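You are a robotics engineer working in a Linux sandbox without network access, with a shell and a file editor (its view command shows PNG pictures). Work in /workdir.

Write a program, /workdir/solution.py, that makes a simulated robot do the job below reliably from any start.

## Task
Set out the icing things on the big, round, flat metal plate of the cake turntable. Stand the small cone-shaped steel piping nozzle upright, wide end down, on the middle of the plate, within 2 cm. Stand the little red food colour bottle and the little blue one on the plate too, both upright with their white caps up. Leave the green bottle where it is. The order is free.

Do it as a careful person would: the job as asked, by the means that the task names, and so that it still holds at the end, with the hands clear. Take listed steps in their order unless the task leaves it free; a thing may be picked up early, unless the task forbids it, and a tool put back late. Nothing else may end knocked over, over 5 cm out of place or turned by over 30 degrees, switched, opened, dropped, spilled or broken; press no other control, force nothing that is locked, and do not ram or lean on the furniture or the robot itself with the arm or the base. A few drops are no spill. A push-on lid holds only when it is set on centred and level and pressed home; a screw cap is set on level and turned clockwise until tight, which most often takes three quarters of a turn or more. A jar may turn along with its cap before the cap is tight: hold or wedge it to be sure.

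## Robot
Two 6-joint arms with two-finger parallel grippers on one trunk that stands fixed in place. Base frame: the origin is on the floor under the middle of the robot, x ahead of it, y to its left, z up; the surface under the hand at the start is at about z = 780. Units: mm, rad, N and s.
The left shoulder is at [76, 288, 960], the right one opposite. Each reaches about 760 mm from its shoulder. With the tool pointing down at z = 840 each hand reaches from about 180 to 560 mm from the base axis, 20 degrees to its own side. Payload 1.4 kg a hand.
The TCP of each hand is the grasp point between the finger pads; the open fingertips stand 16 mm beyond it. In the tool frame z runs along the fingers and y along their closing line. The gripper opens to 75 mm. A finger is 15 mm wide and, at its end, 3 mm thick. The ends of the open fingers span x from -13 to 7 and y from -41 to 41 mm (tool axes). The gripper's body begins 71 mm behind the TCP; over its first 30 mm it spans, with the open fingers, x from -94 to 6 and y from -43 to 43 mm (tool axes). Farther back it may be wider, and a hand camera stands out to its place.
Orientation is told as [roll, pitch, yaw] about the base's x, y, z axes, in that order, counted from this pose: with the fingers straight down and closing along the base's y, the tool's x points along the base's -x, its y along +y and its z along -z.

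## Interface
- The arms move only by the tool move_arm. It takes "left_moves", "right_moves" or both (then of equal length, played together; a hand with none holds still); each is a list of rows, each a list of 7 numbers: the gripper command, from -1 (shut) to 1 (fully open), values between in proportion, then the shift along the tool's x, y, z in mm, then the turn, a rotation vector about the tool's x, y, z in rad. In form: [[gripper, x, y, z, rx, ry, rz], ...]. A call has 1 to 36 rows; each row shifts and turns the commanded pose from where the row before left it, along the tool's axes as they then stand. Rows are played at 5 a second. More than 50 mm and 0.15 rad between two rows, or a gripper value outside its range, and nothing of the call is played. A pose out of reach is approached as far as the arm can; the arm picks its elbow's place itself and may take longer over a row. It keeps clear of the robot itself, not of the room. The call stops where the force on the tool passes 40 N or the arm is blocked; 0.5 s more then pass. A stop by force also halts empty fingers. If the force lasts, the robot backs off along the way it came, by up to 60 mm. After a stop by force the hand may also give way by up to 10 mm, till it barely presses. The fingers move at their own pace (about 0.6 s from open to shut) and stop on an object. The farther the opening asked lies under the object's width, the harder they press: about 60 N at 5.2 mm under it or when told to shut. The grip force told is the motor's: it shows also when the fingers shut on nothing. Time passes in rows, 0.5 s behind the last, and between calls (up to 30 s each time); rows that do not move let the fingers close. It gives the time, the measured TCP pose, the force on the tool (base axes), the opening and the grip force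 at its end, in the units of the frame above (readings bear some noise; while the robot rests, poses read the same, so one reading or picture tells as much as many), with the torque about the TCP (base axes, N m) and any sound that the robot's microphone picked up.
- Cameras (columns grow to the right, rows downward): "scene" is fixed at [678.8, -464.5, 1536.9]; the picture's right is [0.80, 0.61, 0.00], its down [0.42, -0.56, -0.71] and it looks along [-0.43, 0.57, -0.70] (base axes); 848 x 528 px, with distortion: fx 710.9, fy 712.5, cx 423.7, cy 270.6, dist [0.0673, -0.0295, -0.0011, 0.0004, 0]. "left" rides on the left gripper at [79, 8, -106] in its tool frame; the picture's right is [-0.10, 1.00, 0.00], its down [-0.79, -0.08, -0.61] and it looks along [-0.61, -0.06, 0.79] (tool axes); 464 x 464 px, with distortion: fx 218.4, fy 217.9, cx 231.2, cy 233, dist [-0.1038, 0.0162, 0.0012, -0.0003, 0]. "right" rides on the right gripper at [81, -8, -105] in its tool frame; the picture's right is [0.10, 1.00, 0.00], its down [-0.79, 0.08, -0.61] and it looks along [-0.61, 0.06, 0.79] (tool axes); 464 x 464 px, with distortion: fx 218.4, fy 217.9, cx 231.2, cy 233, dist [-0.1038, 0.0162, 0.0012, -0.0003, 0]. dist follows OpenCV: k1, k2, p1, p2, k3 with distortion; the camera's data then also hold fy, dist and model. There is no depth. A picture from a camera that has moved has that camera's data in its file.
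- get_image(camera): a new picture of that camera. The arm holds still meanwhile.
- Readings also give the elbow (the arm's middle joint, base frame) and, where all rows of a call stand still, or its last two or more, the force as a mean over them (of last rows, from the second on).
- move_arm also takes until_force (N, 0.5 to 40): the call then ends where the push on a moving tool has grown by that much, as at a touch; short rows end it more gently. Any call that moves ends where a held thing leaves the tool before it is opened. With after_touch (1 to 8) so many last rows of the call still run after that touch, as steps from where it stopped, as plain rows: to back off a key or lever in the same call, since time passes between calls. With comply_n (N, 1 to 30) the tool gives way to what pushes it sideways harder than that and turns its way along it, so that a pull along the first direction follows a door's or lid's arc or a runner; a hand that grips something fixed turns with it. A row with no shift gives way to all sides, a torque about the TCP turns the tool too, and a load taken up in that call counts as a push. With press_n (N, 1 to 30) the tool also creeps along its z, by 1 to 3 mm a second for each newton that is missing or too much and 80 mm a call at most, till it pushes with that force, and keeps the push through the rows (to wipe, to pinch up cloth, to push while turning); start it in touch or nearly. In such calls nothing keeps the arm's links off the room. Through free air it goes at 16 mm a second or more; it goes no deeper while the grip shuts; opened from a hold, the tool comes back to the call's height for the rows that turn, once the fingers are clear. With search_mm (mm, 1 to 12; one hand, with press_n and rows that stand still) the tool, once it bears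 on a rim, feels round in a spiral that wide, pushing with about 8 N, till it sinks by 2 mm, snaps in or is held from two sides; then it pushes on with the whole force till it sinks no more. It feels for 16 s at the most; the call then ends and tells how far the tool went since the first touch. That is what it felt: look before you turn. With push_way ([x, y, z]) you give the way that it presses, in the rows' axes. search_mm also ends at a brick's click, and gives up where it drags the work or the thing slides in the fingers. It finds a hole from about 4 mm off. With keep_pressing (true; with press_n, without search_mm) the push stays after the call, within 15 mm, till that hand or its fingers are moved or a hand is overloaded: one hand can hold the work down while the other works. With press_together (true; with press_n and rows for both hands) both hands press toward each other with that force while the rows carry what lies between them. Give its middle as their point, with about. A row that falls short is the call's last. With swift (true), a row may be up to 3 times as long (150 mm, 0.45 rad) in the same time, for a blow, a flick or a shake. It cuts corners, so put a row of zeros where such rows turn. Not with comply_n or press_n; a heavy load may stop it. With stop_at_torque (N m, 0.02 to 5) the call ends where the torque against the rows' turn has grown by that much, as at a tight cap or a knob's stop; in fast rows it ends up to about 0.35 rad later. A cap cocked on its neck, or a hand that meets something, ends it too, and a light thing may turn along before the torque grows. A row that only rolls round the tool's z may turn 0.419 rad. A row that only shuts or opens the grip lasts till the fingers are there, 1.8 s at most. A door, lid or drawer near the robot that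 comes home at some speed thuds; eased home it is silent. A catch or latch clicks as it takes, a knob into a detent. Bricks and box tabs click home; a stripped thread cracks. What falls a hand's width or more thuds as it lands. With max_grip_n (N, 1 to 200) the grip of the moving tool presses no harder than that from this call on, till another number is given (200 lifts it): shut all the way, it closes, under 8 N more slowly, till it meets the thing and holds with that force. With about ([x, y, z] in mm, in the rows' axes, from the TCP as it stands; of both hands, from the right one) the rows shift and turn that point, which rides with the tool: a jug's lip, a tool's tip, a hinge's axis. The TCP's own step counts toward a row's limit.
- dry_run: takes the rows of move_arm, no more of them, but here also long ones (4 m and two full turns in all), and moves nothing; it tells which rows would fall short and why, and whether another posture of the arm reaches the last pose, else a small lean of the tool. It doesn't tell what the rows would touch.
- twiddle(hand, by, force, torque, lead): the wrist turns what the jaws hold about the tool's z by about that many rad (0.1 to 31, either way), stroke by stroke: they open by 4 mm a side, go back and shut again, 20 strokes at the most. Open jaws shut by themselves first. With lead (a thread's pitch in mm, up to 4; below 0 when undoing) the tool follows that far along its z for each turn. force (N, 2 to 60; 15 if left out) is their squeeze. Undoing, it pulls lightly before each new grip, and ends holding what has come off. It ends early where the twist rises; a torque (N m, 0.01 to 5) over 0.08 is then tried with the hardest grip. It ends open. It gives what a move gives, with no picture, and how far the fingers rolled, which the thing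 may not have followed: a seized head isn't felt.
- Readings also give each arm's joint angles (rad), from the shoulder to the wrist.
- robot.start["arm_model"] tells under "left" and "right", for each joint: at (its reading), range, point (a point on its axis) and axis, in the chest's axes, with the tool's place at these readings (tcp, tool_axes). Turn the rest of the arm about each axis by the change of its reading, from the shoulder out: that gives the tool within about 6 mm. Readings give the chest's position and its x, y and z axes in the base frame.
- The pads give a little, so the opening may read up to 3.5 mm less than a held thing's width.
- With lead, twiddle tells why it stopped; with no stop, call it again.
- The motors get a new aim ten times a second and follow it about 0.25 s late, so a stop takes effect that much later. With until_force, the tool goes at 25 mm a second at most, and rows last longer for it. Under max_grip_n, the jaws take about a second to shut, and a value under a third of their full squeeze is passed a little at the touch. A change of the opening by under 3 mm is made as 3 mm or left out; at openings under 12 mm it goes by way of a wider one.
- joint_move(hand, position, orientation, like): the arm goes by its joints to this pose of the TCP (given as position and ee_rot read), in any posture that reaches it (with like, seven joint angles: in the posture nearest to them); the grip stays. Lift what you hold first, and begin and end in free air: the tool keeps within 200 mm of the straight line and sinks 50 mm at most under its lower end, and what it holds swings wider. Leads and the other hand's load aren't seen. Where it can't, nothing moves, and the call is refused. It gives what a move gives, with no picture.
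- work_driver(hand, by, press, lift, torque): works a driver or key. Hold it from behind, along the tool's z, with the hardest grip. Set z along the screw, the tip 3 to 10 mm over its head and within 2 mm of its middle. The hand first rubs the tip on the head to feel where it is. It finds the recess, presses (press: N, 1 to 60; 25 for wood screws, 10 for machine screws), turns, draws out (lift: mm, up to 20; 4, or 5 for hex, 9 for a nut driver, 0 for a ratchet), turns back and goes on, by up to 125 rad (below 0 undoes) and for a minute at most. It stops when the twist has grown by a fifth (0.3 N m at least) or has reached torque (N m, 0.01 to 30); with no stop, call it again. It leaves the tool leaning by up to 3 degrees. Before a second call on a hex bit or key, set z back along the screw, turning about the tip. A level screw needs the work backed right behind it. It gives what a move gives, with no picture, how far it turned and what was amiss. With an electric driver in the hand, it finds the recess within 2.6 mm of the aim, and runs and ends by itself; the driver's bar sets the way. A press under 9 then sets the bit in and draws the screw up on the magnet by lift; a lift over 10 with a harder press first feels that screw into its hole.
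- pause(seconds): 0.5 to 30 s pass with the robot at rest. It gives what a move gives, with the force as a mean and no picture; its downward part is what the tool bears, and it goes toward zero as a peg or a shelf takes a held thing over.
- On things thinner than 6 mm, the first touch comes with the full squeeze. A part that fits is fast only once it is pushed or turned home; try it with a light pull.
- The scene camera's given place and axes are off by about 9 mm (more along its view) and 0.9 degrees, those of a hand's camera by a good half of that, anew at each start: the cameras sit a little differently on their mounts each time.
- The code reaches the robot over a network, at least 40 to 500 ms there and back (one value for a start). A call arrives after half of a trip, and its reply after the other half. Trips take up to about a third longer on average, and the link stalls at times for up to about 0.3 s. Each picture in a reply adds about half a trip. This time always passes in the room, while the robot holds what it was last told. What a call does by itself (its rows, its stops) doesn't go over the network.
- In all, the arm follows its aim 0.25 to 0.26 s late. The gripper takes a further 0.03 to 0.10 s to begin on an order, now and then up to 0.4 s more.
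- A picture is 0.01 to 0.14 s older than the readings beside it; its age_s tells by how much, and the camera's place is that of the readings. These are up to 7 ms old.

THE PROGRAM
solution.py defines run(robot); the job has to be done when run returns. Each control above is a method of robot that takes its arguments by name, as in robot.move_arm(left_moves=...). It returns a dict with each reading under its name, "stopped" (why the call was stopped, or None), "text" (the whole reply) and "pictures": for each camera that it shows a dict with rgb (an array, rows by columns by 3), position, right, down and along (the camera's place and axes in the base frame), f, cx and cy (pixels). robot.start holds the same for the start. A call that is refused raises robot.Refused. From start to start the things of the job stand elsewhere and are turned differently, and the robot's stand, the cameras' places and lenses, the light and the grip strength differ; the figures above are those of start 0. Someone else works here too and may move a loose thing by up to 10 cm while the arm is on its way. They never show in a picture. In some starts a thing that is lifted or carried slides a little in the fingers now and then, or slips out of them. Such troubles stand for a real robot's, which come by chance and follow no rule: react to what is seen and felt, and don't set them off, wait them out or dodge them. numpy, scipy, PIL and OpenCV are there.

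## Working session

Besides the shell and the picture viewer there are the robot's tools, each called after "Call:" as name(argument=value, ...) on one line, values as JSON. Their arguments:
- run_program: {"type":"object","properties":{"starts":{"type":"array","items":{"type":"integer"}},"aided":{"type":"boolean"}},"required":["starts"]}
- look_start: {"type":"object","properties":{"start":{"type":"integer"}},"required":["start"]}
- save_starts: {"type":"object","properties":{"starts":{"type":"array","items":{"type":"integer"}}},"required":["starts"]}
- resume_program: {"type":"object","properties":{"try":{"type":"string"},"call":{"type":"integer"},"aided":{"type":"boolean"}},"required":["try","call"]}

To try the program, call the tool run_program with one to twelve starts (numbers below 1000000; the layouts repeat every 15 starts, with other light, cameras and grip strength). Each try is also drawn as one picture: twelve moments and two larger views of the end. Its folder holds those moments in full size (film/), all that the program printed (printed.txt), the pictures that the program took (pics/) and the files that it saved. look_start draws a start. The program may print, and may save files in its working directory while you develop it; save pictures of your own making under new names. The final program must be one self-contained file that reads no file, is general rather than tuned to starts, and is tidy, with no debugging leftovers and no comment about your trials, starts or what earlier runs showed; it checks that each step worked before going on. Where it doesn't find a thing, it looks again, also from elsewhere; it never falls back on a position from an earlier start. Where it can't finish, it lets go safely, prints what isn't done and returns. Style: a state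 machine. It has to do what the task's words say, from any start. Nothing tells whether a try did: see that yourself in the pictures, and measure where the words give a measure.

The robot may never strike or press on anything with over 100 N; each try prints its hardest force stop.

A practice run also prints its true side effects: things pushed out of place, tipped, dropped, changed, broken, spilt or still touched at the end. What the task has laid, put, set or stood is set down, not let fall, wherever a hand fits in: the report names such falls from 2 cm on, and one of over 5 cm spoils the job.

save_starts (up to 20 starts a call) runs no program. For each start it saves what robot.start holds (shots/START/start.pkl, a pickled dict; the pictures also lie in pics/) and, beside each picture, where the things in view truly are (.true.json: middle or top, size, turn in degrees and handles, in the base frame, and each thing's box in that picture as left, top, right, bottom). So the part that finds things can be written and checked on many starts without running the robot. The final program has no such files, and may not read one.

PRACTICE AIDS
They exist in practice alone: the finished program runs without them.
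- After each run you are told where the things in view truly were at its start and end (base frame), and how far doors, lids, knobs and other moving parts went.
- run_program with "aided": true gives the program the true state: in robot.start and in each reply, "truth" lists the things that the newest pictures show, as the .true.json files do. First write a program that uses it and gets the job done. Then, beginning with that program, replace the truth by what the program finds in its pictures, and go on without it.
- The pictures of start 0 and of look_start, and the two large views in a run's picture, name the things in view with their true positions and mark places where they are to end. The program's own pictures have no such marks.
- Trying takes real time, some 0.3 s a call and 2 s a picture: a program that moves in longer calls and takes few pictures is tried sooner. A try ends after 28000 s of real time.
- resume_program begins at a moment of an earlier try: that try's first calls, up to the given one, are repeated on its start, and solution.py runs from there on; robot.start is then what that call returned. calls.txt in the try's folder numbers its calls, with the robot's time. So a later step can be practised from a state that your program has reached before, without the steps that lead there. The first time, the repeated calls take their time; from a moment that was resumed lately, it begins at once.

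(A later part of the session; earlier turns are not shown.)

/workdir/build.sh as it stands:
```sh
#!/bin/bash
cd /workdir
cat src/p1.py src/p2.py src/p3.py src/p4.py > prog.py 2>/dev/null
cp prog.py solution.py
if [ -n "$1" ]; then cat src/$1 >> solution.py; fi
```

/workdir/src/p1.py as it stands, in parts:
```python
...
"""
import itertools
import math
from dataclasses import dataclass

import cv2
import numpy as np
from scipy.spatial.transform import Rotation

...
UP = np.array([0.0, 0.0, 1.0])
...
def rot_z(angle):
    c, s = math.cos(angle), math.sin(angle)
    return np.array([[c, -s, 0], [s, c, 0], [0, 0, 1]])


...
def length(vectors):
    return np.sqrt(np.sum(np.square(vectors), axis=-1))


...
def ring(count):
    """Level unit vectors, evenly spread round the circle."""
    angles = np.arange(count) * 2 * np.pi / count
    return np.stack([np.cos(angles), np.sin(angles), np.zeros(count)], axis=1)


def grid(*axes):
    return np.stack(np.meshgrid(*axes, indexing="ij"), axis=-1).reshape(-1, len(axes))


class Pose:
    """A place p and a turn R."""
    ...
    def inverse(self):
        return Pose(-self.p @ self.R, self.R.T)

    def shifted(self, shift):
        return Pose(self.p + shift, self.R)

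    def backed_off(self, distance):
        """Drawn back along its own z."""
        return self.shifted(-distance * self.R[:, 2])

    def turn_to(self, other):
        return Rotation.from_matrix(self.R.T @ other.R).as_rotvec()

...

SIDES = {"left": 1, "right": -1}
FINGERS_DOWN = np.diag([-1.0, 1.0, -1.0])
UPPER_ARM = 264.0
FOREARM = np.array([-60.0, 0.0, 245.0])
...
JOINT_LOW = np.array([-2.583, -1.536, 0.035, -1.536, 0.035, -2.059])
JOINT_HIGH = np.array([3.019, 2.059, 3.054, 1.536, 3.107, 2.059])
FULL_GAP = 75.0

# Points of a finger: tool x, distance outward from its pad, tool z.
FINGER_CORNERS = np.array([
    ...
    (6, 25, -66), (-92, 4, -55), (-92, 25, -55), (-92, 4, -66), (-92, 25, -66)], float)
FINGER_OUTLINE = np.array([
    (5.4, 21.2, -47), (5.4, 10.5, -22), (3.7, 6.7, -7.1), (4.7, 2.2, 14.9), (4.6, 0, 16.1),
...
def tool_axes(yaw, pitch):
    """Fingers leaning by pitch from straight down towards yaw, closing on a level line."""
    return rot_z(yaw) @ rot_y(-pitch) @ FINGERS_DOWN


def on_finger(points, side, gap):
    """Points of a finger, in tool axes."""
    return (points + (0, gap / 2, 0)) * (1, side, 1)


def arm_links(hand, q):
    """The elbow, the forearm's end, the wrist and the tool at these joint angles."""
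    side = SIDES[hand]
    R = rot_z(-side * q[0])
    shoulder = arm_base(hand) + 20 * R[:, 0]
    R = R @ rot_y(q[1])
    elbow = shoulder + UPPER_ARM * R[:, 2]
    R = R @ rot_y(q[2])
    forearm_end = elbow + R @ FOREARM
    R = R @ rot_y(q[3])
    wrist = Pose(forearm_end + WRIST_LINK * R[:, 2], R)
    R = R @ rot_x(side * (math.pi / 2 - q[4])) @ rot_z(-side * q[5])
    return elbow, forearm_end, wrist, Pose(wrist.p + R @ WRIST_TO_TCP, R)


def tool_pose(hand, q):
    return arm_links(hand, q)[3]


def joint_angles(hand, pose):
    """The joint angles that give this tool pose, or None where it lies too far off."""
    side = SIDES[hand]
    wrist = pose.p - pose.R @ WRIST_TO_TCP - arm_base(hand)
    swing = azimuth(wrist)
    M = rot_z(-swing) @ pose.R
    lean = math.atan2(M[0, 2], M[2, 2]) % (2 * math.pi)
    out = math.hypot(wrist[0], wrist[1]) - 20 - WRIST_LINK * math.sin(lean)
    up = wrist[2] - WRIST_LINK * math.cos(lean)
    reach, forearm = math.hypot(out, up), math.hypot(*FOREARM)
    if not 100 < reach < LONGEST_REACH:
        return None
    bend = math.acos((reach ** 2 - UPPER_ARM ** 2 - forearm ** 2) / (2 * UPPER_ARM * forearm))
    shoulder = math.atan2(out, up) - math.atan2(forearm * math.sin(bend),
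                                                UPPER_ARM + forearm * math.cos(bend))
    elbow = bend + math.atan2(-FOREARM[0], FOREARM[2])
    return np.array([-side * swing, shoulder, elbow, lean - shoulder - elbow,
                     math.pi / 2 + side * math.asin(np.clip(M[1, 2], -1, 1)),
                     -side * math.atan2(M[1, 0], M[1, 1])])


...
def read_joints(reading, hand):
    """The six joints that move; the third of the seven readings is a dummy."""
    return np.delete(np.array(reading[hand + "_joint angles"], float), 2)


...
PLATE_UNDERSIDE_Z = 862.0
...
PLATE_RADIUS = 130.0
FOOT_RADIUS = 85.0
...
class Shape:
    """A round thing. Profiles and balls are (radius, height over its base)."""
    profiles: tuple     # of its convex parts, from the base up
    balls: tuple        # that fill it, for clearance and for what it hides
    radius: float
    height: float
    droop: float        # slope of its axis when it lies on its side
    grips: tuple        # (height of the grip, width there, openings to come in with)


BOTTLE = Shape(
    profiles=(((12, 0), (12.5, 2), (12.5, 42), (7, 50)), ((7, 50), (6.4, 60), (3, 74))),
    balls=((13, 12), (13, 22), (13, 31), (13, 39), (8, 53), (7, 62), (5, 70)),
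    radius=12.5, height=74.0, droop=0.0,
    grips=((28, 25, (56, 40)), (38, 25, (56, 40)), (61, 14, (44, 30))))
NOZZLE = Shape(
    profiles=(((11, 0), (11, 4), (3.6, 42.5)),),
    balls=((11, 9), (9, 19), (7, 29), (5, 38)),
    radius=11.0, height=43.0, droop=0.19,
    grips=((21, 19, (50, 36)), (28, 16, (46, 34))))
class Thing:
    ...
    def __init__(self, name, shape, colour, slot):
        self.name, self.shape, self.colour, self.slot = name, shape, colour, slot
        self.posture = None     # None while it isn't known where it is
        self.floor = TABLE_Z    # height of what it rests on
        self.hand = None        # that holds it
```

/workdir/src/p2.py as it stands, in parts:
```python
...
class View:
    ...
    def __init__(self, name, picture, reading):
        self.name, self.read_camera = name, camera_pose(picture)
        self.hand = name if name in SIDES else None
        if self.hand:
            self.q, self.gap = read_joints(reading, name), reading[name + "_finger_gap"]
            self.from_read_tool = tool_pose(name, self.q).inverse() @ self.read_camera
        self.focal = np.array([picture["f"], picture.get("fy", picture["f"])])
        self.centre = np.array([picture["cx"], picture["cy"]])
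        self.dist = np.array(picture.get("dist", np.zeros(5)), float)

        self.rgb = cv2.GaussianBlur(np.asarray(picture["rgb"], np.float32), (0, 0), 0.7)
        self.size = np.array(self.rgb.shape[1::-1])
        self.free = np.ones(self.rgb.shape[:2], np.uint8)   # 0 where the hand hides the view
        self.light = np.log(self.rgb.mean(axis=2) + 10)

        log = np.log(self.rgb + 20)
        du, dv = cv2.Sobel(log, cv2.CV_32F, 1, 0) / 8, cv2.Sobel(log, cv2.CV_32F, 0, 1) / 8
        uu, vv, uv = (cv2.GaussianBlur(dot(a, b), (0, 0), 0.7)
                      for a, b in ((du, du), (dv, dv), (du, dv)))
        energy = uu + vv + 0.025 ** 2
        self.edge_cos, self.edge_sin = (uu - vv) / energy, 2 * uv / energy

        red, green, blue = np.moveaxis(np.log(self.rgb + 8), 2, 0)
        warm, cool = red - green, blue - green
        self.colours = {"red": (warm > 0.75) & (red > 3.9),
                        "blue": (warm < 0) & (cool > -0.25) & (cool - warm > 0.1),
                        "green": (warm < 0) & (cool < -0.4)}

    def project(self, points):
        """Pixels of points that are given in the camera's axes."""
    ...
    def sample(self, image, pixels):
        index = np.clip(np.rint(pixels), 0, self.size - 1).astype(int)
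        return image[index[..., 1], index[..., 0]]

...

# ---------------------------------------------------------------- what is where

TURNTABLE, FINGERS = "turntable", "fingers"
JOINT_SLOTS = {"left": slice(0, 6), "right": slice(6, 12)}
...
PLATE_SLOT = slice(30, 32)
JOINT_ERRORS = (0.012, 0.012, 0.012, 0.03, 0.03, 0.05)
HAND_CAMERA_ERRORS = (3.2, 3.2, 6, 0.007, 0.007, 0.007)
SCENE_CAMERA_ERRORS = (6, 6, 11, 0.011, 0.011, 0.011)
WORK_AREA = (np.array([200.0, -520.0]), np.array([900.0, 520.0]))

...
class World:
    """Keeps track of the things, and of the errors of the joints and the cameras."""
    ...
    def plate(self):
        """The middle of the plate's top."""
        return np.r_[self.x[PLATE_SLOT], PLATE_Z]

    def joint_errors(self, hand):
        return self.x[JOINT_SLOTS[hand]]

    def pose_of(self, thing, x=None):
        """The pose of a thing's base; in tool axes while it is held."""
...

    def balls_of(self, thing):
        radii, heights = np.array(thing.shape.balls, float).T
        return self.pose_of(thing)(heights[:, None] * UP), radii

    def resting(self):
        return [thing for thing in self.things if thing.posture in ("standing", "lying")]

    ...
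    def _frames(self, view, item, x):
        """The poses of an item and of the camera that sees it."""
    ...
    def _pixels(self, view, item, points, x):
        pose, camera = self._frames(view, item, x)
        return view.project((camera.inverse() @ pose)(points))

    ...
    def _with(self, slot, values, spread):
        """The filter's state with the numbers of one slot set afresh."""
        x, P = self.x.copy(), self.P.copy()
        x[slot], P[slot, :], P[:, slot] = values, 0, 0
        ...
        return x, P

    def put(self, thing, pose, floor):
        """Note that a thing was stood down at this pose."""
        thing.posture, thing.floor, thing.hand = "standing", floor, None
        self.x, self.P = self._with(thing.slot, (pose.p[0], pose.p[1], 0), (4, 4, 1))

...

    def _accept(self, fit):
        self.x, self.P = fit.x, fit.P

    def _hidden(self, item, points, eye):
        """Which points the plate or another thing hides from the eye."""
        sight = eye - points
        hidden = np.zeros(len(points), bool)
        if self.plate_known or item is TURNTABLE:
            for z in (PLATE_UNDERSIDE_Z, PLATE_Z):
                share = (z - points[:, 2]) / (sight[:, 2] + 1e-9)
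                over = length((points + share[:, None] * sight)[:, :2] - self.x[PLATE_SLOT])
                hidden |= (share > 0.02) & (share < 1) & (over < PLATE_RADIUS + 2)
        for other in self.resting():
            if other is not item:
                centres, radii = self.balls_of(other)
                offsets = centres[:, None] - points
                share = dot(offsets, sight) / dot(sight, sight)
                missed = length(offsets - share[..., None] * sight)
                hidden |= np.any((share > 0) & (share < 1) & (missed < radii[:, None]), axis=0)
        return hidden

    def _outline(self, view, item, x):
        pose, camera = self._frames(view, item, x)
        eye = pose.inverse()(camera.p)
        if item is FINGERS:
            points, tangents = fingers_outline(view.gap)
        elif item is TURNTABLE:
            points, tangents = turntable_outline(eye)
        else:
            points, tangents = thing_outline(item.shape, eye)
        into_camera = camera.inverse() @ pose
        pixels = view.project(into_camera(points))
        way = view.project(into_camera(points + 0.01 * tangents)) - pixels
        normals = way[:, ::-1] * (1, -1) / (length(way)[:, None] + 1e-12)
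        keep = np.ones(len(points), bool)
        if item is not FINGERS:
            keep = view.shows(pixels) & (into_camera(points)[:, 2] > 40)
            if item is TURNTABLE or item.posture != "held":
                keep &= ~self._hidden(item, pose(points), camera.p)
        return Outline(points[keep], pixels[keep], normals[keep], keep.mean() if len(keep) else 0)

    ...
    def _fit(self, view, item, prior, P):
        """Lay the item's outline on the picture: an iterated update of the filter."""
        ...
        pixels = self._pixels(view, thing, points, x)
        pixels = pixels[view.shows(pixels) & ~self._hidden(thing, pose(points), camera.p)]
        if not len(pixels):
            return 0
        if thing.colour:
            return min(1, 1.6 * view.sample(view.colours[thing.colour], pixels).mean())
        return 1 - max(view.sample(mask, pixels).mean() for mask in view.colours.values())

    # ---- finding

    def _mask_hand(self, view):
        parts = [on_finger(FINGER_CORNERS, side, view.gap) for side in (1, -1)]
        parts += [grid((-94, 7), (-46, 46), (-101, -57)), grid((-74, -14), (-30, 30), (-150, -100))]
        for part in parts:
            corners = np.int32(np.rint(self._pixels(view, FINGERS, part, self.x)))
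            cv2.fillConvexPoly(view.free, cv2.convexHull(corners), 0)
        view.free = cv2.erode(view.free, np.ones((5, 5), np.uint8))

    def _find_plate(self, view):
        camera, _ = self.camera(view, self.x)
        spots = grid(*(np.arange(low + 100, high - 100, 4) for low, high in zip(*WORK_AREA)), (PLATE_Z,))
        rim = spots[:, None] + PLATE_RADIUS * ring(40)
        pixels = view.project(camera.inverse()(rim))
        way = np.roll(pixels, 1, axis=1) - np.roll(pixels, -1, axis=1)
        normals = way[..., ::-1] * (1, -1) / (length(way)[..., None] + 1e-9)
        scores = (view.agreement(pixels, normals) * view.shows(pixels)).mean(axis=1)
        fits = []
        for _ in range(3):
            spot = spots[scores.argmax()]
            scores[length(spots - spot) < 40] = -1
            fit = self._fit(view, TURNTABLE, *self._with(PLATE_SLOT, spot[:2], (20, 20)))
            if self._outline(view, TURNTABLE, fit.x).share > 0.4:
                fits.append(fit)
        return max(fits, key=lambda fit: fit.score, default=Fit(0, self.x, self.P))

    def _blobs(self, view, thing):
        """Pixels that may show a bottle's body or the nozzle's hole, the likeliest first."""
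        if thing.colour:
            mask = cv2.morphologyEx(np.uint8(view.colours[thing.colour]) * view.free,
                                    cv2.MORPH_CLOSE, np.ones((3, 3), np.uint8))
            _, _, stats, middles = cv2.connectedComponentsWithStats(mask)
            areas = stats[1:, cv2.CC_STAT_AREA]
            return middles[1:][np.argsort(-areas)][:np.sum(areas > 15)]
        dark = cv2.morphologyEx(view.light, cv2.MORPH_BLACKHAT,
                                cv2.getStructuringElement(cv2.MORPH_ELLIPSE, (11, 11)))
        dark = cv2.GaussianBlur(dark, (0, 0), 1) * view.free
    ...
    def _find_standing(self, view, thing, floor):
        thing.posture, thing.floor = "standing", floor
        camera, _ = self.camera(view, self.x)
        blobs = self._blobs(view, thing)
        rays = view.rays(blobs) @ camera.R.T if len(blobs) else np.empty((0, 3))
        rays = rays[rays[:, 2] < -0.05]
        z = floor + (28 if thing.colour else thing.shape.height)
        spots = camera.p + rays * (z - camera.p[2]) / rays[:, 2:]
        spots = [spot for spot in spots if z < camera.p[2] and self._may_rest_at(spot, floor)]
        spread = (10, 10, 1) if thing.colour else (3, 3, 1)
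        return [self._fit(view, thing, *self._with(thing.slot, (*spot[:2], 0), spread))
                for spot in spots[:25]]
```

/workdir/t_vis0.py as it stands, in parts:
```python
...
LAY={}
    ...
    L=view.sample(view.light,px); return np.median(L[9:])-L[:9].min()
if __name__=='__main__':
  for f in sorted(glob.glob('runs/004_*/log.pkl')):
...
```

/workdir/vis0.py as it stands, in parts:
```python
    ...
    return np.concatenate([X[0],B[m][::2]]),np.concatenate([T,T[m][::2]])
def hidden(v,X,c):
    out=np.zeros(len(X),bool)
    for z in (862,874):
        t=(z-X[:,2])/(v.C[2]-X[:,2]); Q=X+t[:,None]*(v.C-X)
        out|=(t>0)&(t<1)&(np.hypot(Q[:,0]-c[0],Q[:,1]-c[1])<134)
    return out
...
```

```bash
cd /workdir && python3 - <<'E'
import re
p=open('src/p1.py').read()
p=p.replace('''import itertools
import math
from dataclasses import dataclass
''','''import itertools
import math
from dataclasses import dataclass
from enum import Enum, auto
''')
old=p[p.index('# Points of a finger: tool x'):p.index('FINGER_OUTLINE =')]
p=p.replace(old,'''CAMERA_PLACE = np.array([80.0, 0.0, -106.0])

# Sections of a finger: tool z, the tool x of its slanted edge, and its thickness.
FINGER_SECTIONS = np.array([(-66, -92, 25), (-56, -92, 23), (-47, -75, 21), (-35, -50, 16),
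                            (-22, -37, 11), (-7, -27, 7), (10, -13, 4), (16, -8, 3)], float)
# The edges of a finger that its camera sees: tool x, distance outward from the pad, tool z.
''')
p=p.replace('''def arm_links(hand, q):''','''def finger_skin():
    points = []
    for z in np.linspace(-66, 16, 13):
        edge, thickness = (np.interp(z, FINGER_SECTIONS[:, 0], FINGER_SECTIONS[:, k]) for k in (1, 2))
        points.append(grid(np.linspace(edge, 6, 2 + int(-edge / 14)), (0, thickness), (z,)))
    return np.concatenate(points)


def body_balls():
    """Centres and radii that cover the gripper's body and its camera, in tool axes."""
    box = grid(np.linspace(-88, 0, 6), np.linspace(-37, 37, 5), (-64, -80, -95))
    others = np.array([(-44, 0, -110, 32), (-44, 0, -135, 32), (10, 0, -124, 12), (35, 0, -124, 12),
                       (60, 0, -124, 14), (88, 8, -117, 18), (88, -8, -117, 18)], float)
    return np.r_[box, others[:, :3]], np.r_[np.full(len(box), 8.0), others[:, 3]]


FINGER_SKIN = finger_skin()
BODY_CENTRES, BODY_RADII = body_balls()


def arm_links(hand, q):''')
p=p.replace('''def joint_angles(hand, pose):''','''def arm_balls(hand, q, gap):
    """Centres and radii of balls that cover the forearm, the wrist and the hand."""
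    elbow, forearm_end, wrist, tool = arm_links(hand, q)
    forearm = np.linspace(elbow, forearm_end, 7)
    fingers = np.concatenate([on_finger(FINGER_SKIN, side, gap) for side in (1, -1)])
    return (np.r_[forearm, wrist([(0, 0, 0), (-50, 0, 0)]), tool(BODY_CENTRES), tool(fingers)],
            np.r_[np.full(9, 42.0), BODY_RADII, np.zeros(len(fingers))])


def joint_angles(hand, pose):''')
p=p.replace('''    grips: tuple        # (height of the grip, width there, openings to come in with)
''','''    grips: tuple        # (height of the grip, width there, openings to come in with)

    def balls_at(self, pose):
        radii, heights = np.array(self.balls, float).T
        return pose(heights[:, None] * UP), radii
''')
p=p.replace('''        self.hand = None        # that holds it
''','''        self.hand = None        # that holds it
        self.sightings = 0      # pictures that have shown it where it now is
''')
open('src/p1.py','w').write(p)

p=open('src/p2.py').read()
p=p.replace('''    def balls_of(self, thing):
        radii, heights = np.array(thing.shape.balls, float).T
        return self.pose_of(thing)(heights[:, None] * UP), radii
''','''    def balls_of(self, thing):
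        return thing.shape.balls_at(self.pose_of(thing))
''')
p=p.replace('''        self.hand = name if name in SIDES else None
''','''        self.hand, self.reading = name if name in SIDES else None, reading
''')
p=p.replace('''        thing.posture, thing.floor, thing.hand = "standing", floor, None
''','''        thing.posture, thing.floor, thing.hand, thing.sightings = "standing", floor, None, 0
''')
p=p.replace("def _hidden(","def hidden(").replace("self._hidden(","self.hidden(")
a=p.index('    # ---- finding')
p=p[:a]+'''    # ---- taking in a picture

    def update(self, view):
        """Take in a picture, and tell which things it showed."""
        if view.hand:
            self._update_hand(view)
        self._mask_arms(view)
        self._update_plate(view)
        if not self.plate_known:
            return set()
        seen = {thing for thing in self.things if self._track(view, thing)}
        for thing in self.things:
            if thing not in seen and thing.posture != "held":
                if self._find(view, thing):
                    seen.add(thing)
                elif self._should_show(view, thing):
                    self.forget(thing)
        for thing in seen:
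            thing.sightings += 1
        return seen

    def _update_hand(self, view):
        """The joints' errors change with the posture; the fingers tell how the camera sits."""
        hand, slot = view.hand, JOINT_SLOTS[view.hand]
        travel = min(length(view.q - self.last_q[hand]), 1.5)
        self.P[slot, slot] += np.diag(np.square(JOINT_DRIFT)) * (0.1 + travel)
        self.last_q[hand] = view.q
        if self.finger_fits[hand] < 3 and view.gap > 40:
            fit = self._fit(view, FINGERS, self.x, self.P)
            if fit.score > 0.5:
                self._accept(fit)
                self.finger_fits[hand] += 1

    def _mask_arms(self, view):
        camera, _ = self.camera(view, self.x)
        for hand in SIDES:
            gap = view.reading[hand + "_finger_gap"]
            if hand == view.hand:
                for part in hand_parts(gap):
                    corners = np.int32(np.rint(self._pixels(view, FINGERS, part, self.x)))
                    cv2.fillConvexPoly(view.free, cv2.convexHull(corners), 0)
                continue
            q = read_joints(view.reading, hand) + self.joint_errors(hand)
            centres, radii = arm_balls(hand, q, gap)
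            centres = camera.inverse()(centres)
            for centre, pixel, radius in zip(centres, view.project(centres), radii):
                if centre[2] > 0.4 * length(centre):
                    size = (radius + 8) * view.focal[0] / centre[2]
                    cv2.circle(view.free, (int(pixel[0]), int(pixel[1])), int(size), 0, -1)
        view.free = cv2.erode(view.free, np.ones((5, 5), np.uint8))

    def _update_plate(self, view):
        fit = self._fit(view, TURNTABLE, self.x, self.P) if self.plate_known else self._find_plate(view)
        if fit.score > 0.5:
            self._accept(fit)
            self.plate_known = True

    def _track(self, view, thing):
        """Look for a thing where it is thought to be."""
        if thing.posture is None or thing.posture == "held" and thing.hand != view.hand:
            return False
        if thing.posture == "held":
            fits = [self._fit(view, thing, *self._with(thing.slot, self.x[thing.slot], spread))
                    for spread in ((2, 2, 0.04), (6, 6, 0.2))]
            fit = fits[fits[1].score > fits[0].score + 0.05]
        elif self._outline(view, thing, self.x).share > 0.35:
            fit = self._fit(view, thing, self.x, self.P)
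        else:
            return False
        if fit.score > TRACK_SCORE:
            self._accept(fit)
        return fit.score > TRACK_SCORE

    def _should_show(self, view, thing):
        """Whether a picture must have shown a thing, if it is where it is thought to be."""
        if thing.posture is None or not view.hand:
            return False
        pose, camera = self._frames(view, thing, self.x)
        return length(pose.p - camera.p) < 380 and self._outline(view, thing, self.x).share > 0.75

    def _find(self, view, thing):
        """Look for a thing all over a picture."""
        before = thing.posture, thing.floor
        finds = [(fit.score, "standing", floor, fit)
                 for floor in (TABLE_Z, PLATE_Z) for fit in self._find_standing(view, thing, floor)]
        score, posture, floor, fit = max(finds, key=lambda find: find[0], default=(0, 0, 0, 0))
        if score < (FIND_SCORE if before[0] is None else MOVED_SCORE):
            thing.posture, thing.floor = before
            return False
        thing.posture, thing.floor, thing.sightings = posture, floor, 0
        self._accept(fit)
        return True

'''+p[p.index('    def _find_plate'):]
p=p.replace('''        spread = (10, 10, 1) if thing.colour else (3, 3, 1)
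        return [self._fit(view, thing, *self._with(thing.slot, (*spot[:2], 0), spread))
                for spot in spots[:25]]''','''        fits = []
        for spot in spots[:25]:
            spread = (10 if thing.colour else 3) * max(1, length(spot - camera.p) / 900)
            fit = self._fit(view, thing, *self._free(thing.slot, (*spot[:2], 0), (spread, spread, 1)))
            if self._outline(view, thing, fit.x).share > 0.5:
                if not thing.colour:
                    fit.score *= min(1, 0.4 + self._hole_contrast(view, fit.x))
                fits.append(fit)
        return fits

    def _hole_contrast(self, view, x):
        """How much darker the standing nozzle's open tip is than its wall."""
        tip = 0.9 * ring(8) + (NOZZLE.height - 0.5) * UP
        wall = np.array([24, 28, 32])[:, None] * UP
        tip, wall = (view.sample(view.light, self._pixels(view, self.nozzle, points, x))
                     for points in (tip, wall))
        return np.median(wall) - tip.min()

''')
p=p.replace("self._free(","self._with(")
p=p.replace('''    def _accept(self, fit):''','''    def forget(self, thing):
        thing.posture, thing.hand, thing.sightings = None, None, 0

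    def _accept(self, fit):''')
p=p.replace('''# ---------------------------------------------------------------- what is where
''','''def hand_parts(gap):
    """Corners of convex parts that cover the hand, in tool axes."""
    sections = [grid((edge, 6), (0, thickness), (z,)) for z, edge, thickness in FINGER_SECTIONS]
    return ([on_finger(np.r_[lower, upper], side, gap)
             for lower, upper in zip(sections, sections[1:]) for side in (1, -1)]
            + [grid((-94, 7), (-46, 46), (-101, -57)), grid((-74, -14), (-30, 30), (-150, -100))])


# ---------------------------------------------------------------- what is where
''')
p=p.replace('''HAND_CAMERA_ERRORS =''','''JOINT_DRIFT = (0.004, 0.004, 0.004, 0.006, 0.006, 0.006)
HAND_CAMERA_ERRORS =''')
p=p.replace('''WORK_AREA = (''','''TRACK_SCORE, FIND_SCORE, MOVED_SCORE = 0.4, 0.45, 0.55
WORK_AREA = (''')
open('src/p2.py','w').write(p)
E
cat > src/p3.py <<'E'

# ---------------------------------------------------------------- clearance

BEAM_LOW, BEAM_HIGH = np.array([-200.0, -430.0, 700.0]), np.array([170.0, 430.0, 862.0])
TURNTABLE_DISCS = ((PLATE_RADIUS, PLATE_UNDERSIDE_Z, PLATE_Z), (FOOT_RADIUS, TABLE_Z, TABLE_Z + 14),
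                   (60, TABLE_Z, TABLE_Z + 30), (35, TABLE_Z, PLATE_UNDERSIDE_Z))
OVER_THINGS_Z = TABLE_Z + BOTTLE.height


def parked(hand):
    """The joint angles at which an arm waits, out of the other's way and facing the work."""
    side = SIDES[hand]
    return joint_angles(hand, Pose((280, 400 * side, 1010), tool_axes(-0.6 * side, 0.35)))


def box_distance(*beyond):
    """Signed distance to a box, from how far points lie beyond its faces along each axis."""
    beyond = np.stack(beyond, axis=-1)
    return length(np.maximum(beyond, 0)) + np.minimum(beyond.max(axis=-1), 0)


class Room:
    """What an arm has to keep clear of: table, turntable, robot and resting things."""

    def __init__(self, world, hand, without=None, extra=()):
        self.hand, self.plate, self.errors = hand, world.plate, world.joint_errors(hand)
        other = OTHER_HAND[hand]
        centres, radii = arm_balls(other, parked(other), FULL_GAP)
        balls = [(centres[:9], radii[:9] + 10), (tool_pose(other, parked(other))([(-20, 0, -70)]), [130])]
        balls += [world.balls_of(thing) for thing in world.resting() if thing is not without]
        balls += extra
        self.centres, self.radii = (np.concatenate(part) for part in zip(*balls))
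        self.groups = np.cumsum([0] + [len(radii) for _, radii in balls[:-1]])

    def clearances(self, centres, radii, table=TABLE_Z):
        """How far these balls keep from each obstacle; the table comes first."""
        out, z = length(centres[:, :2] - self.plate[:2]), centres[:, 2]
        discs = [box_distance(out - radius, np.maximum(low - z, z - high))
                 for radius, low, high in TURNTABLE_DISCS]
        beam = box_distance(*np.maximum(BEAM_LOW - centres, centres - BEAM_HIGH).T)
        fixed = np.array([z - table, discs[0], np.min(discs[1:], axis=0), beam]) - radii
        apart = cdist(self.centres, centres) - radii
        return np.r_[fixed.min(axis=1), np.minimum.reduceat(apart.min(axis=1) - self.radii, self.groups)]

    def arm_clearances(self, q, gap, load=None, table=TABLE_Z):
        """The same for the arm, with a load of balls in tool axes."""
        centres, radii = arm_balls(self.hand, q, gap)
        if load:
            centres, radii = np.r_[centres, tool_pose(self.hand, q)(load[0])], np.r_[radii, load[1]]
        return self.clearances(centres, radii, table)

    def slack(self, q):
        """How far each joint is from the end of its range; the elbow's ends at full stretch."""
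        return np.minimum(q - self.errors - JOINT_LOW, JOINT_HIGH - q + self.errors)

    def cost(self, pose, gap, load=None, least=4):
        """How awkward and how tight it is to have the tool at this pose."""
        q = joint_angles(self.hand, pose)
        if q is None or self.slack(q).min() < 0.06:
            return math.inf
        clearances = self.arm_clearances(q, gap, load)
        if clearances.min() < least:
            return math.inf
        return (10 * np.exp(-clearances / 7).sum() + 3 * np.exp(-self.slack(q) / 0.1).sum()
                + 0.15 * q[5] ** 2 + 0.5 * (q[4] - math.pi / 2) ** 2)

    def raised(self, q, rise):
        """Joint angles with the tool higher up, leaning where a joint is at its end."""
        q = joint_angles(self.hand, tool_pose(self.hand, q).shifted(rise * UP))
        if q is not None:
            return np.clip(q, JOINT_LOW + self.errors + 0.04, JOINT_HIGH + self.errors - 0.04)

    def route(self, start, goal, gap, load=None):
        """Joint angles to go through: up, across above all things, and down. None if there's no way."""
        def clearance(a, b, table):
            return min(self.arm_clearances(q, gap, load, table).min() for q in between(self.hand, a, b, 15, 0.08))

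        def ladder(q):
            rungs, least = [q], min(10, self.arm_clearances(q, gap, load).min() - 2)
            for rise in range(30, 211, 30):
                rung = self.raised(q, rise)
                if rung is None or clearance(rungs[-1], rung, TABLE_Z) < least:
                    break
                rungs.append(rung)
            return rungs

        up, down = ladder(start), ladder(goal)
        pairs = sorted(itertools.product(range(len(up)), range(len(down))), key=sum)
        for margin, detour in itertools.product((25, 12), ([], [parked(self.hand)])):
            for i, j in pairs:
                across = [up[i], *detour, down[j]]
                if (all(self.arm_clearances(q, gap, load, OVER_THINGS_Z).min() > margin for q in across)
                        and all(clearance(a, b, OVER_THINGS_Z) > margin for a, b in zip(across, across[1:]))):
                    return up[1:i + 1] + detour + down[j::-1]
        return None


def between(hand, a, b, shift, turn):
    """Joint angles on the straight way from a to b, with the tool's steps about this small."""
    poses = [tool_pose(hand, q) for q in np.linspace(a, b, 5)]
    count = 4 * max(max(length(p.p - n.p) / shift, length(p.turn_to(n)) / turn)
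                    for p, n in zip(poses, poses[1:]))
    return list(np.linspace(a, b, max(1, math.ceil(count)) + 1)[1:])


# ---------------------------------------------------------------- planning

PAD = np.array([-2.0, 0.0, 8.0])    # where in the tool a thing's axis is to pass
PITCHES = np.arange(-0.75, 1.21, 0.15)
YAWS = np.arange(30) * 2 * np.pi / 30
STAND_OFF = 55.0
HOVER = 60.0
BOTTLE_RING = 68.0
SIGHT = np.array([-0.42, 0.0, 0.91])


@dataclass
class Grip:
    hand: str
    held: Pose          # of the thing's base, in tool axes
    width: float
    opening: float
    spin: float = 0.0   # of the hand round the thing's axis, when it takes it


@dataclass
class Place:
    offset: np.ndarray  # from the middle of the plate's top
    yaw: float


class Planner:
    def __init__(self, world):
        self.world = world

    def taking_pose(self, thing, grip):
        return self.world.pose_of(thing) @ Pose((0, 0, 0), rot_z(grip.spin)) @ grip.held.inverse()

    def setting_pose(self, place, held):
        return Pose(self.world.plate + place.offset, rot_z(place.yaw)) @ held.inverse()

    def way_out(self, thing):
        """Shifts that take a thing off the table, out from under the plate's rim, and up."""
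        centres, radii = self.world.balls_of(thing)
        outward = (centres.mean(axis=0) - self.world.plate) * (1, 1, 0)
        inside = np.max(PLATE_RADIUS + 18 + radii - length(centres[:, :2] - self.world.plate[:2]))
        if thing.floor == PLATE_Z or inside < 0:
            return [20 * UP, 50 * UP]
        rise = min(12, (PLATE_UNDERSIDE_Z - np.max(centres[:, 2] + radii)) / 2) * UP
        out = rise + inside * outward / length(outward)
        return [rise, out, out + 40 * UP]

    def _way_in_cost(self, room, pose, opening):
        """Of coming up to a pose with open fingers, or of leaving it."""
        start = pose.backed_off(STAND_OFF)
        return max(room.cost(step, opening)
                   for step in (pose, pose.backed_off(STAND_OFF / 2), start, start.shifted(HOVER * UP)))

    def _grips(self, thing):
        """The ways to take a thing, each with its cost."""
        for hand in SIDES:
            room, emptied = Room(self.world, hand), Room(self.world, hand, without=thing)
            for (rank, (height, width, openings)), pitch in itertools.product(enumerate(thing.shape.grips), PITCHES):
                axes = tool_axes(0, pitch)
                held = Pose(height * UP - axes @ PAD, axes).inverse()
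                for opening in openings:
                    grips = [Grip(hand, held, width, opening, spin) for spin in YAWS]
                    costs = np.array([room.cost(self.taking_pose(thing, grip), opening) for grip in grips])
                    for index in np.argsort(costs)[:min(4, np.isfinite(costs).sum())]:
                        cost = self._taking_cost(room, emptied, thing, grips[index])
                        yield cost + 0.7 * rank + (pitch - 0.35) ** 2, grips[index]

    def _taking_cost(self, room, emptied, thing, grip):
        pose = self.taking_pose(thing, grip)
        load = thing.shape.balls_at(grip.held)
        camera = pose.backed_off(STAND_OFF / 2)(CAMERA_PLACE)
        unseen = self.world.hidden(thing, self.world.balls_of(thing)[0], camera).mean()
        way_out = [emptied.cost(pose.shifted(shift), grip.width, load, least=-2)
                   for shift in self.way_out(thing)]
        return self._way_in_cost(room, pose, grip.opening) + 0.3 * max(way_out) + 2 * unseen

    def goals(self, thing):
        """Where a thing may end, from the middle of the plate's top."""
        return [np.zeros(3)] if thing is self.world.nozzle else BOTTLE_RING * ring(12)

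    def stopovers(self, thing):
        """Where a thing may be stood to be taken anew."""
        return [radius * out + (z - PLATE_Z) * UP for radius, z in ((90, PLATE_Z), (200, TABLE_Z))
                for out in ring(12) if z == PLATE_Z or out[0] < -0.4]

    def best_place(self, thing, grip, offsets):
        """The cost and the place, among these, where a thing in this grip is best stood down."""
        world, best = self.world, (math.inf, None)
        emptied = Room(world, grip.hand, without=thing)
        load = thing.shape.balls_at(grip.held)
        for offset in offsets:
            stood = thing.shape.balls_at(Pose(world.plate + offset))
            apart = emptied.clearances(*stood)[3:].min()
            if apart < 25:
                continue
            room = Room(world, grip.hand, without=thing, extra=[stood])
            places = [Place(offset, yaw) for yaw in YAWS]
            poses = [self.setting_pose(place, grip.held) for place in places]
            costs = np.array([room.cost(pose, grip.opening) for pose in poses])
            for index in np.argsort(costs)[:min(2, np.isfinite(costs).sum())]:
                cost = (self._way_in_cost(room, poses[index], grip.opening) + 20 / apart
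                        + 0.3 * emptied.cost(poses[index].shifted(HOVER * UP), grip.width, load))
                if cost < best[0]:
                    best = cost, places[index]
        return best

    def best_move(self, thing, offsets):
        """The cost, the grip and the place with which a thing is best brought to one of these."""
        best, tried = (math.inf, None, None), set()
        for taking, grip in sorted(self._grips(thing), key=lambda option: option[0]):
            if taking + 1.5 >= best[0]:
                break
            if (grip.hand, id(grip.held), grip.opening) not in tried:
                tried.add((grip.hand, id(grip.held), grip.opening))
                setting, place = self.best_place(thing, grip, offsets)
                if taking + setting < best[0]:
                    best = taking + setting, grip, place
        return best

    def viewpoints(self, target, hands=SIDES):
        """Hands and joint angles from which a camera has a clear look at a point, the best first."""
        options = []
        for hand in hands:
            room = Room(self.world, hand)
            for yaw, pitch, distance in grid(YAWS[::2], (-0.2, 0.1, 0.4, 0.7), (270, 330, 400)):
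                axes = tool_axes(yaw, pitch)
                pose = Pose(target - axes @ (CAMERA_PLACE + distance * SIGHT), axes)
                cost = room.cost(pose, FULL_GAP, least=30)
                if cost < math.inf and not self.world.hidden(None, target[None], pose(CAMERA_PLACE))[0]:
                    q = joint_angles(hand, pose)
                    if room.arm_clearances(q, FULL_GAP, table=OVER_THINGS_Z).min() > 30:
                        options.append((cost + distance / 200 + (pitch - 0.3) ** 2, hand, q))
        return [(hand, q) for _, hand, q in sorted(options, key=lambda option: option[0])]

E
python3 - <<'E'
p=open('/workdir/src/p1.py').read()
p=p.replace('''SIDES = {"left": 1, "right": -1}
''','''SIDES = {"left": 1, "right": -1}
OTHER_HAND = {"left": "right", "right": "left"}
''').replace('''from scipy.spatial.transform''','''from scipy.spatial.distance import cdist
from scipy.spatial.transform''')
open('/workdir/src/p1.py','w').write(p)
E
./build.sh
cat > t_plan.py <<'E'
import sys,time,pickle
from t_vis0 import *
st=pickle.load(open('shots/0/start.pkl','rb'))
def make(L):
    w=World(st); w.plate_known=True; w.x[PLATE_SLOT]=L['plate']
    for th,k in zip(w.things,('red','blue','green','nozzle')):
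        w.put(th,Pose(np.r_[L[k],TABLE_Z]),TABLE_Z)
    return w
def desc(w,pl,th,c,g,p):
    if g is None: return f'{th.name[:6]} NONE'
    pose=pl.taking_pose(th,g); pitch=math.atan2(g.held.R[0,2],g.held.R[2,2])+math.pi; pitch=(pitch+math.pi)%(2*math.pi)-math.pi
    r=Room(w,g.hand); q=joint_angles(g.hand,pose); cl=r.arm_clearances(q,g.opening)
    q2=joint_angles(g.hand,pl.setting_pose(p,g.held))
    return f'{th.name[:6]} c{c:.1f} {g.hand:5} h{g.held.inverse()(PAD)[2]:.0f} op{g.opening} pitch {pitch:.2f} yaw {np.degrees(g.spin):.0f} clr {cl[[0,1,3]].round()} {cl[6:].min():.0f} slack {r.slack(q).min():.2f} -> {p.offset.round()} yaw {np.degrees(p.yaw):.0f} slack {r.slack(q2).min():.2f}'
if __name__=='__main__':
  for s in map(int,sys.argv[1:]):
    w=make(LAY[s]); pl=Planner(w)
    for th in (w.nozzle,w.red,w.blue):
        t=time.time(); c,g,p=pl.best_move(th,pl.goals(th))
        if g is None: print('   relay'); c,g,p=pl.best_move(th,pl.stopovers(th))
        o=desc(w,pl,th,c,g,p)
        if g:
            t1=time.time()
            pose=pl.taking_pose(th,g); r=Room(w,g.hand)
            r1=r.route(parked(g.hand),joint_angles(g.hand,pose.backed_off(STAND_OFF).shifted(HOVER*UP)),g.opening)
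            r=Room(w,g.hand,without=th)
            r2=r.route(joint_angles(g.hand,pose.shifted(pl.way_out(th)[-1])),joint_angles(g.hand,pl.setting_pose(p,g.held).shifted(30*UP)),g.width,th.shape.balls_at(g.held))
            o+=f' routes {r1 and len(r1)} {r2 and len(r2)} t {t1-t:.1f} {time.time()-t1:.1f}'
            w.put(th,Pose(w.plate+p.offset),PLATE_Z+p.offset[2])
        print(s,o,flush=True)
E
export OMP_NUM_THREADS=1; (python3 t_plan.py 0 1 2 3 4 5 6 7 > /tmp/a.txt 2>&1 & python3 t_plan.py 8 9 10 11 12 13 14 > /tmp/b.txt 2>&1; wait); cat /tmp/a.txt /tmp/b.txt
```

```text
0 piping c7.1 left  h28 op46 pitch 0.75 yaw 312 clr [17. 21. 37.] 13 slack 0.34 -> [0. 0. 0.] yaw 336 slack 1.16 routes 1 4 t 1.2 0.1
0 red bo c3.9 left  h38 op56 pitch 0.30 yaw 312 clr [28. 38. 72.] 16 slack 0.91 -> [-59.  34.   0.] yaw 336 slack 0.67 routes 1 4 t 4.0 0.1
0 blue b c18.6 right h38 op56 pitch 1.05 yaw 84 clr [  4.   4. 226.] 15 slack 0.61 -> [-34. -59.   0.] yaw 48 slack 1.05 routes 2 4 t 0.5 0.0
1 piping c18.1 right h21 op50 pitch -0.75 yaw 156 clr [ 7. 24. 68.] 14 slack 0.38 -> [0. 0. 0.] yaw 276 slack 0.22 routes 2 9 t 0.8 0.4
1 red bo c4.0 right h38 op56 pitch 0.45 yaw 0 clr [ 27. 109. 108.] 15 slack 0.89 -> [-59. -34.   0.] yaw 36 slack 0.78 routes 1 3 t 2.2 0.1
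1 blue b c4.6 right h38 op56 pitch 0.60 yaw 36 clr [ 27.  41. 226.] 15 slack 0.92 -> [ 34. -59.   0.] yaw 24 slack 0.89 routes 1 None t 0.9 0.0
2 piping c7.1 left  h28 op46 pitch 0.90 yaw 288 clr [17. 28. 49.] 13 slack 0.28 -> [0. 0. 0.] yaw 324 slack 1.00 routes 1 4 t 1.6 0.1
2 red bo c4.2 right h38 op56 pitch 0.60 yaw 48 clr [27. 37. 66.] 15 slack 0.71 -> [-59. -34.   0.] yaw 36 slack 1.05 routes 1 3 t 3.1 0.1
2 blue b c4.1 left  h38 op56 pitch 0.60 yaw 312 clr [ 27.  42. 129.] 15 slack 0.85 -> [ 59. -34.   0.] yaw 324 slack 0.89 routes 1 None t 2.9 0.0
3 piping c6.2 left  h28 op46 pitch 0.60 yaw 300 clr [ 17.  29. 185.] 13 slack 1.23 -> [0. 0. 0.] yaw 336 slack 0.83 routes 1 4 t 1.5 0.1
3 red bo c4.0 left  h38 op56 pitch 0.45 yaw 312 clr [27. 88. 64.] 15 slack 1.10 -> [-59.  34.   0.] yaw 336 slack 0.70 routes 1 3 t 3.7 0.1
3 blue b c4.2 right h38 op56 pitch 0.75 yaw 24 clr [ 27.  62. 217.] 15 slack 1.24 -> [-34. -59.   0.] yaw 36 slack 0.98 routes 1 3 t 2.0 0.1
4 piping c8.1 left  h28 op46 pitch 0.75 yaw 48 clr [17. 19. 38.] 13 slack 0.39 -> [0. 0. 0.] yaw 348 slack 0.91 routes 1 5 t 1.5 0.1
4 red bo c13.6 left  h38 op56 pitch -0.75 yaw 216 clr [24. 11. 33.] 15 slack 0.32 -> [-34.  59.   0.] yaw 108 slack 0.58 routes 1 7 t 1.1 0.2
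4 blue b c4.2 left  h38 op56 pitch 0.60 yaw 348 clr [ 27.  52. 220.] 15 slack 1.02 -> [68.  0.  0.] yaw 0 slack 1.03 routes 1 3 t 1.9 0.1
5 piping c7.4 left  h28 op46 pitch 0.45 yaw 348 clr [17. 53. 48.] 14 slack 1.08 -> [0. 0. 0.] yaw 348 slack 0.80 routes 1 4 t 1.6 0.1
5 red bo c3.9 left  h38 op56 pitch 0.30 yaw 312 clr [28. 95. 58.] 16 slack 0.97 -> [-59.  34.   0.] yaw 336 slack 0.65 routes 1 4 t 3.7 0.1
5 blue b c4.2 right h38 op56 pitch 0.75 yaw 24 clr [ 27.  90. 187.] 15 slack 1.12 -> [-34. -59.   0.] yaw 48 slack 1.10 routes 1 3 t 2.3 0.1
6 piping c10.1 left  h28 op46 pitch 0.90 yaw 312 clr [17. 11. 56.] 13 slack 0.30 -> [0. 0. 0.] yaw 336 slack 0.86 routes 1 4 t 0.7 0.1
6 red bo c6.5 right h38 op56 pitch 0.90 yaw 48 clr [27. 30. 68.] 15 slack 0.78 -> [-34. -59.   0.] yaw 48 slack 1.37 routes 1 4 t 2.8 0.1
6 blue b c13.2 right h61 op44 pitch 1.20 yaw 60 clr [  4.  16. 183.] 12 slack 0.80 -> [-59.  34.   0.] yaw 36 slack 1.17 routes 2 7 t 0.3 0.1
7 piping c6.3 left  h28 op46 pitch 0.75 yaw 324 clr [17. 88. 60.] 13 slack 0.52 -> [0. 0. 0.] yaw 336 slack 1.08 routes 1 3 t 1.6 0.1
7 red bo c6.7 right h38 op56 pitch 0.90 yaw 60 clr [ 27.  29. 241.] 15 slack 1.01 -> [-59. -34.   0.] yaw 36 slack 1.18 routes 1 4 t 1.0 0.1
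7 blue b c6.7 right h28 op56 pitch 0.90 yaw 60 clr [ 17.  26. 198.] 15 slack 0.72 -> [ -0. -68.   0.] yaw 48 slack 0.83 routes 1 None t 0.5 0.0
8 piping c6.5 left  h28 op46 pitch 0.90 yaw 336 clr [ 17.  30. 167.] 13 slack 1.26 -> [0. 0. 0.] yaw 336 slack 1.25 routes 1 4 t 1.3 0.1
8 red bo c4.1 left  h38 op56 pitch 0.60 yaw 312 clr [ 27. 133. 148.] 15 slack 1.06 -> [-59.  34.   0.] yaw 336 slack 0.87 routes 1 4 t 2.7 0.1
8 blue b c4.4 right h38 op56 pitch 0.90 yaw 12 clr [ 27.  89. 244.] 15 slack 1.26 -> [-34. -59.   0.] yaw 36 slack 0.97 routes 1 3 t 0.7 0.1
9 piping c10.1 left  h28 op46 pitch 0.90 yaw 324 clr [17. 12. 50.] 13 slack 0.26 -> [0. 0. 0.] yaw 336 slack 0.89 routes 1 4 t 0.6 0.1
9 red bo c3.9 left  h38 op56 pitch 0.30 yaw 312 clr [ 28. 101.  92.] 16 slack 0.73 -> [-59.  34.   0.] yaw 336 slack 0.69 routes 1 3 t 3.2 0.1
9 blue b c4.2 right h38 op56 pitch 0.60 yaw 48 clr [ 27.  34. 162.] 15 slack 1.20 -> [-34. -59.   0.] yaw 48 slack 0.86 routes 1 3 t 2.3 0.1
10 piping c7.9 right h28 op46 pitch 0.90 yaw 12 clr [17. 20. 83.] 13 slack 0.98 -> [0. 0. 0.] yaw 36 slack 1.33 routes 1 4 t 1.0 0.1
10 red bo c4.0 left  h38 op56 pitch 0.45 yaw 312 clr [27. 50. 95.] 15 slack 1.02 -> [-59.  34.   0.] yaw 336 slack 0.69 routes 1 4 t 3.1 0.1
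10 blue b c4.1 right h38 op56 pitch 0.60 yaw 0 clr [ 27. 100. 259.] 15 slack 1.23 -> [-34. -59.   0.] yaw 36 slack 0.89 routes 1 4 t 1.2 0.1
11 piping c6.0 left  h28 op46 pitch 0.60 yaw 324 clr [17. 38. 52.] 13 slack 0.84 -> [0. 0. 0.] yaw 336 slack 0.91 routes 1 3 t 1.9 0.1
11 red bo c4.0 left  h38 op56 pitch 0.45 yaw 312 clr [ 27.  54. 134.] 15 slack 0.95 -> [-59.  34.   0.] yaw 336 slack 0.76 routes 1 4 t 3.2 0.1
11 blue b c14.7 right h61 op44 pitch 1.20 yaw 0 clr [  4.  45. 188.] 9 slack 0.78 -> [-34. -59.   0.] yaw 36 slack 1.14 routes 2 3 t 0.3 0.1
   relay
12 piping c8.9 left  h28 op46 pitch -0.60 yaw 216 clr [18. 20. 29.] 14 slack 0.47 -> [-100.  173.  -94.] yaw 84 slack 0.54 routes 1 8 t 2.8 0.2
12 red bo c3.8 right h38 op56 pitch 0.60 yaw 36 clr [27. 42. 77.] 15 slack 0.96 -> [-59. -34.   0.] yaw 48 slack 0.87 routes 1 3 t 2.8 0.1
12 blue b c4.0 left  h38 op56 pitch 0.45 yaw 0 clr [ 27.  31. 143.] 15 slack 0.71 -> [59. 34.  0.] yaw 348 slack 0.74 routes 1 None t 2.1 0.0
13 piping c7.1 left  h28 op46 pitch 0.45 yaw 348 clr [17. 16. 25.] 14 slack 0.57 -> [0. 0. 0.] yaw 348 slack 0.83 routes 1 3 t 1.2 0.1
13 red bo c3.9 left  h38 op56 pitch 0.30 yaw 324 clr [28. 54. 92.] 16 slack 0.96 -> [-68.   0.   0.] yaw 348 slack 0.67 routes 1 4 t 3.5 0.1
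13 blue b c4.7 right h38 op56 pitch 0.90 yaw 48 clr [ 27. 159. 214.] 15 slack 0.91 -> [ -0. -68.   0.] yaw 48 slack 1.17 routes 1 3 t 0.5 0.0
   relay
14 piping c16.7 right h28 op46 pitch -0.30 yaw 180 clr [19. 14. 17.] 14 slack 0.12 -> [-100. -173.  -94.] yaw 312 slack 0.71 routes 1 7 t 1.7 0.1
14 red bo c4.4 right h38 op56 pitch 0.90 yaw 72 clr [27. 28. 44.] 15 slack 0.50 -> [34. 59.  0.] yaw 48 slack 1.23 routes 1 3 t 2.5 0.1
14 blue b c3.8 right h38 op56 pitch 0.45 yaw 36 clr [ 27.  37. 236.] 15 slack 0.97 -> [-34. -59.   0.] yaw 48 slack 0.76 routes 1 4 t 1.3 0.1
```

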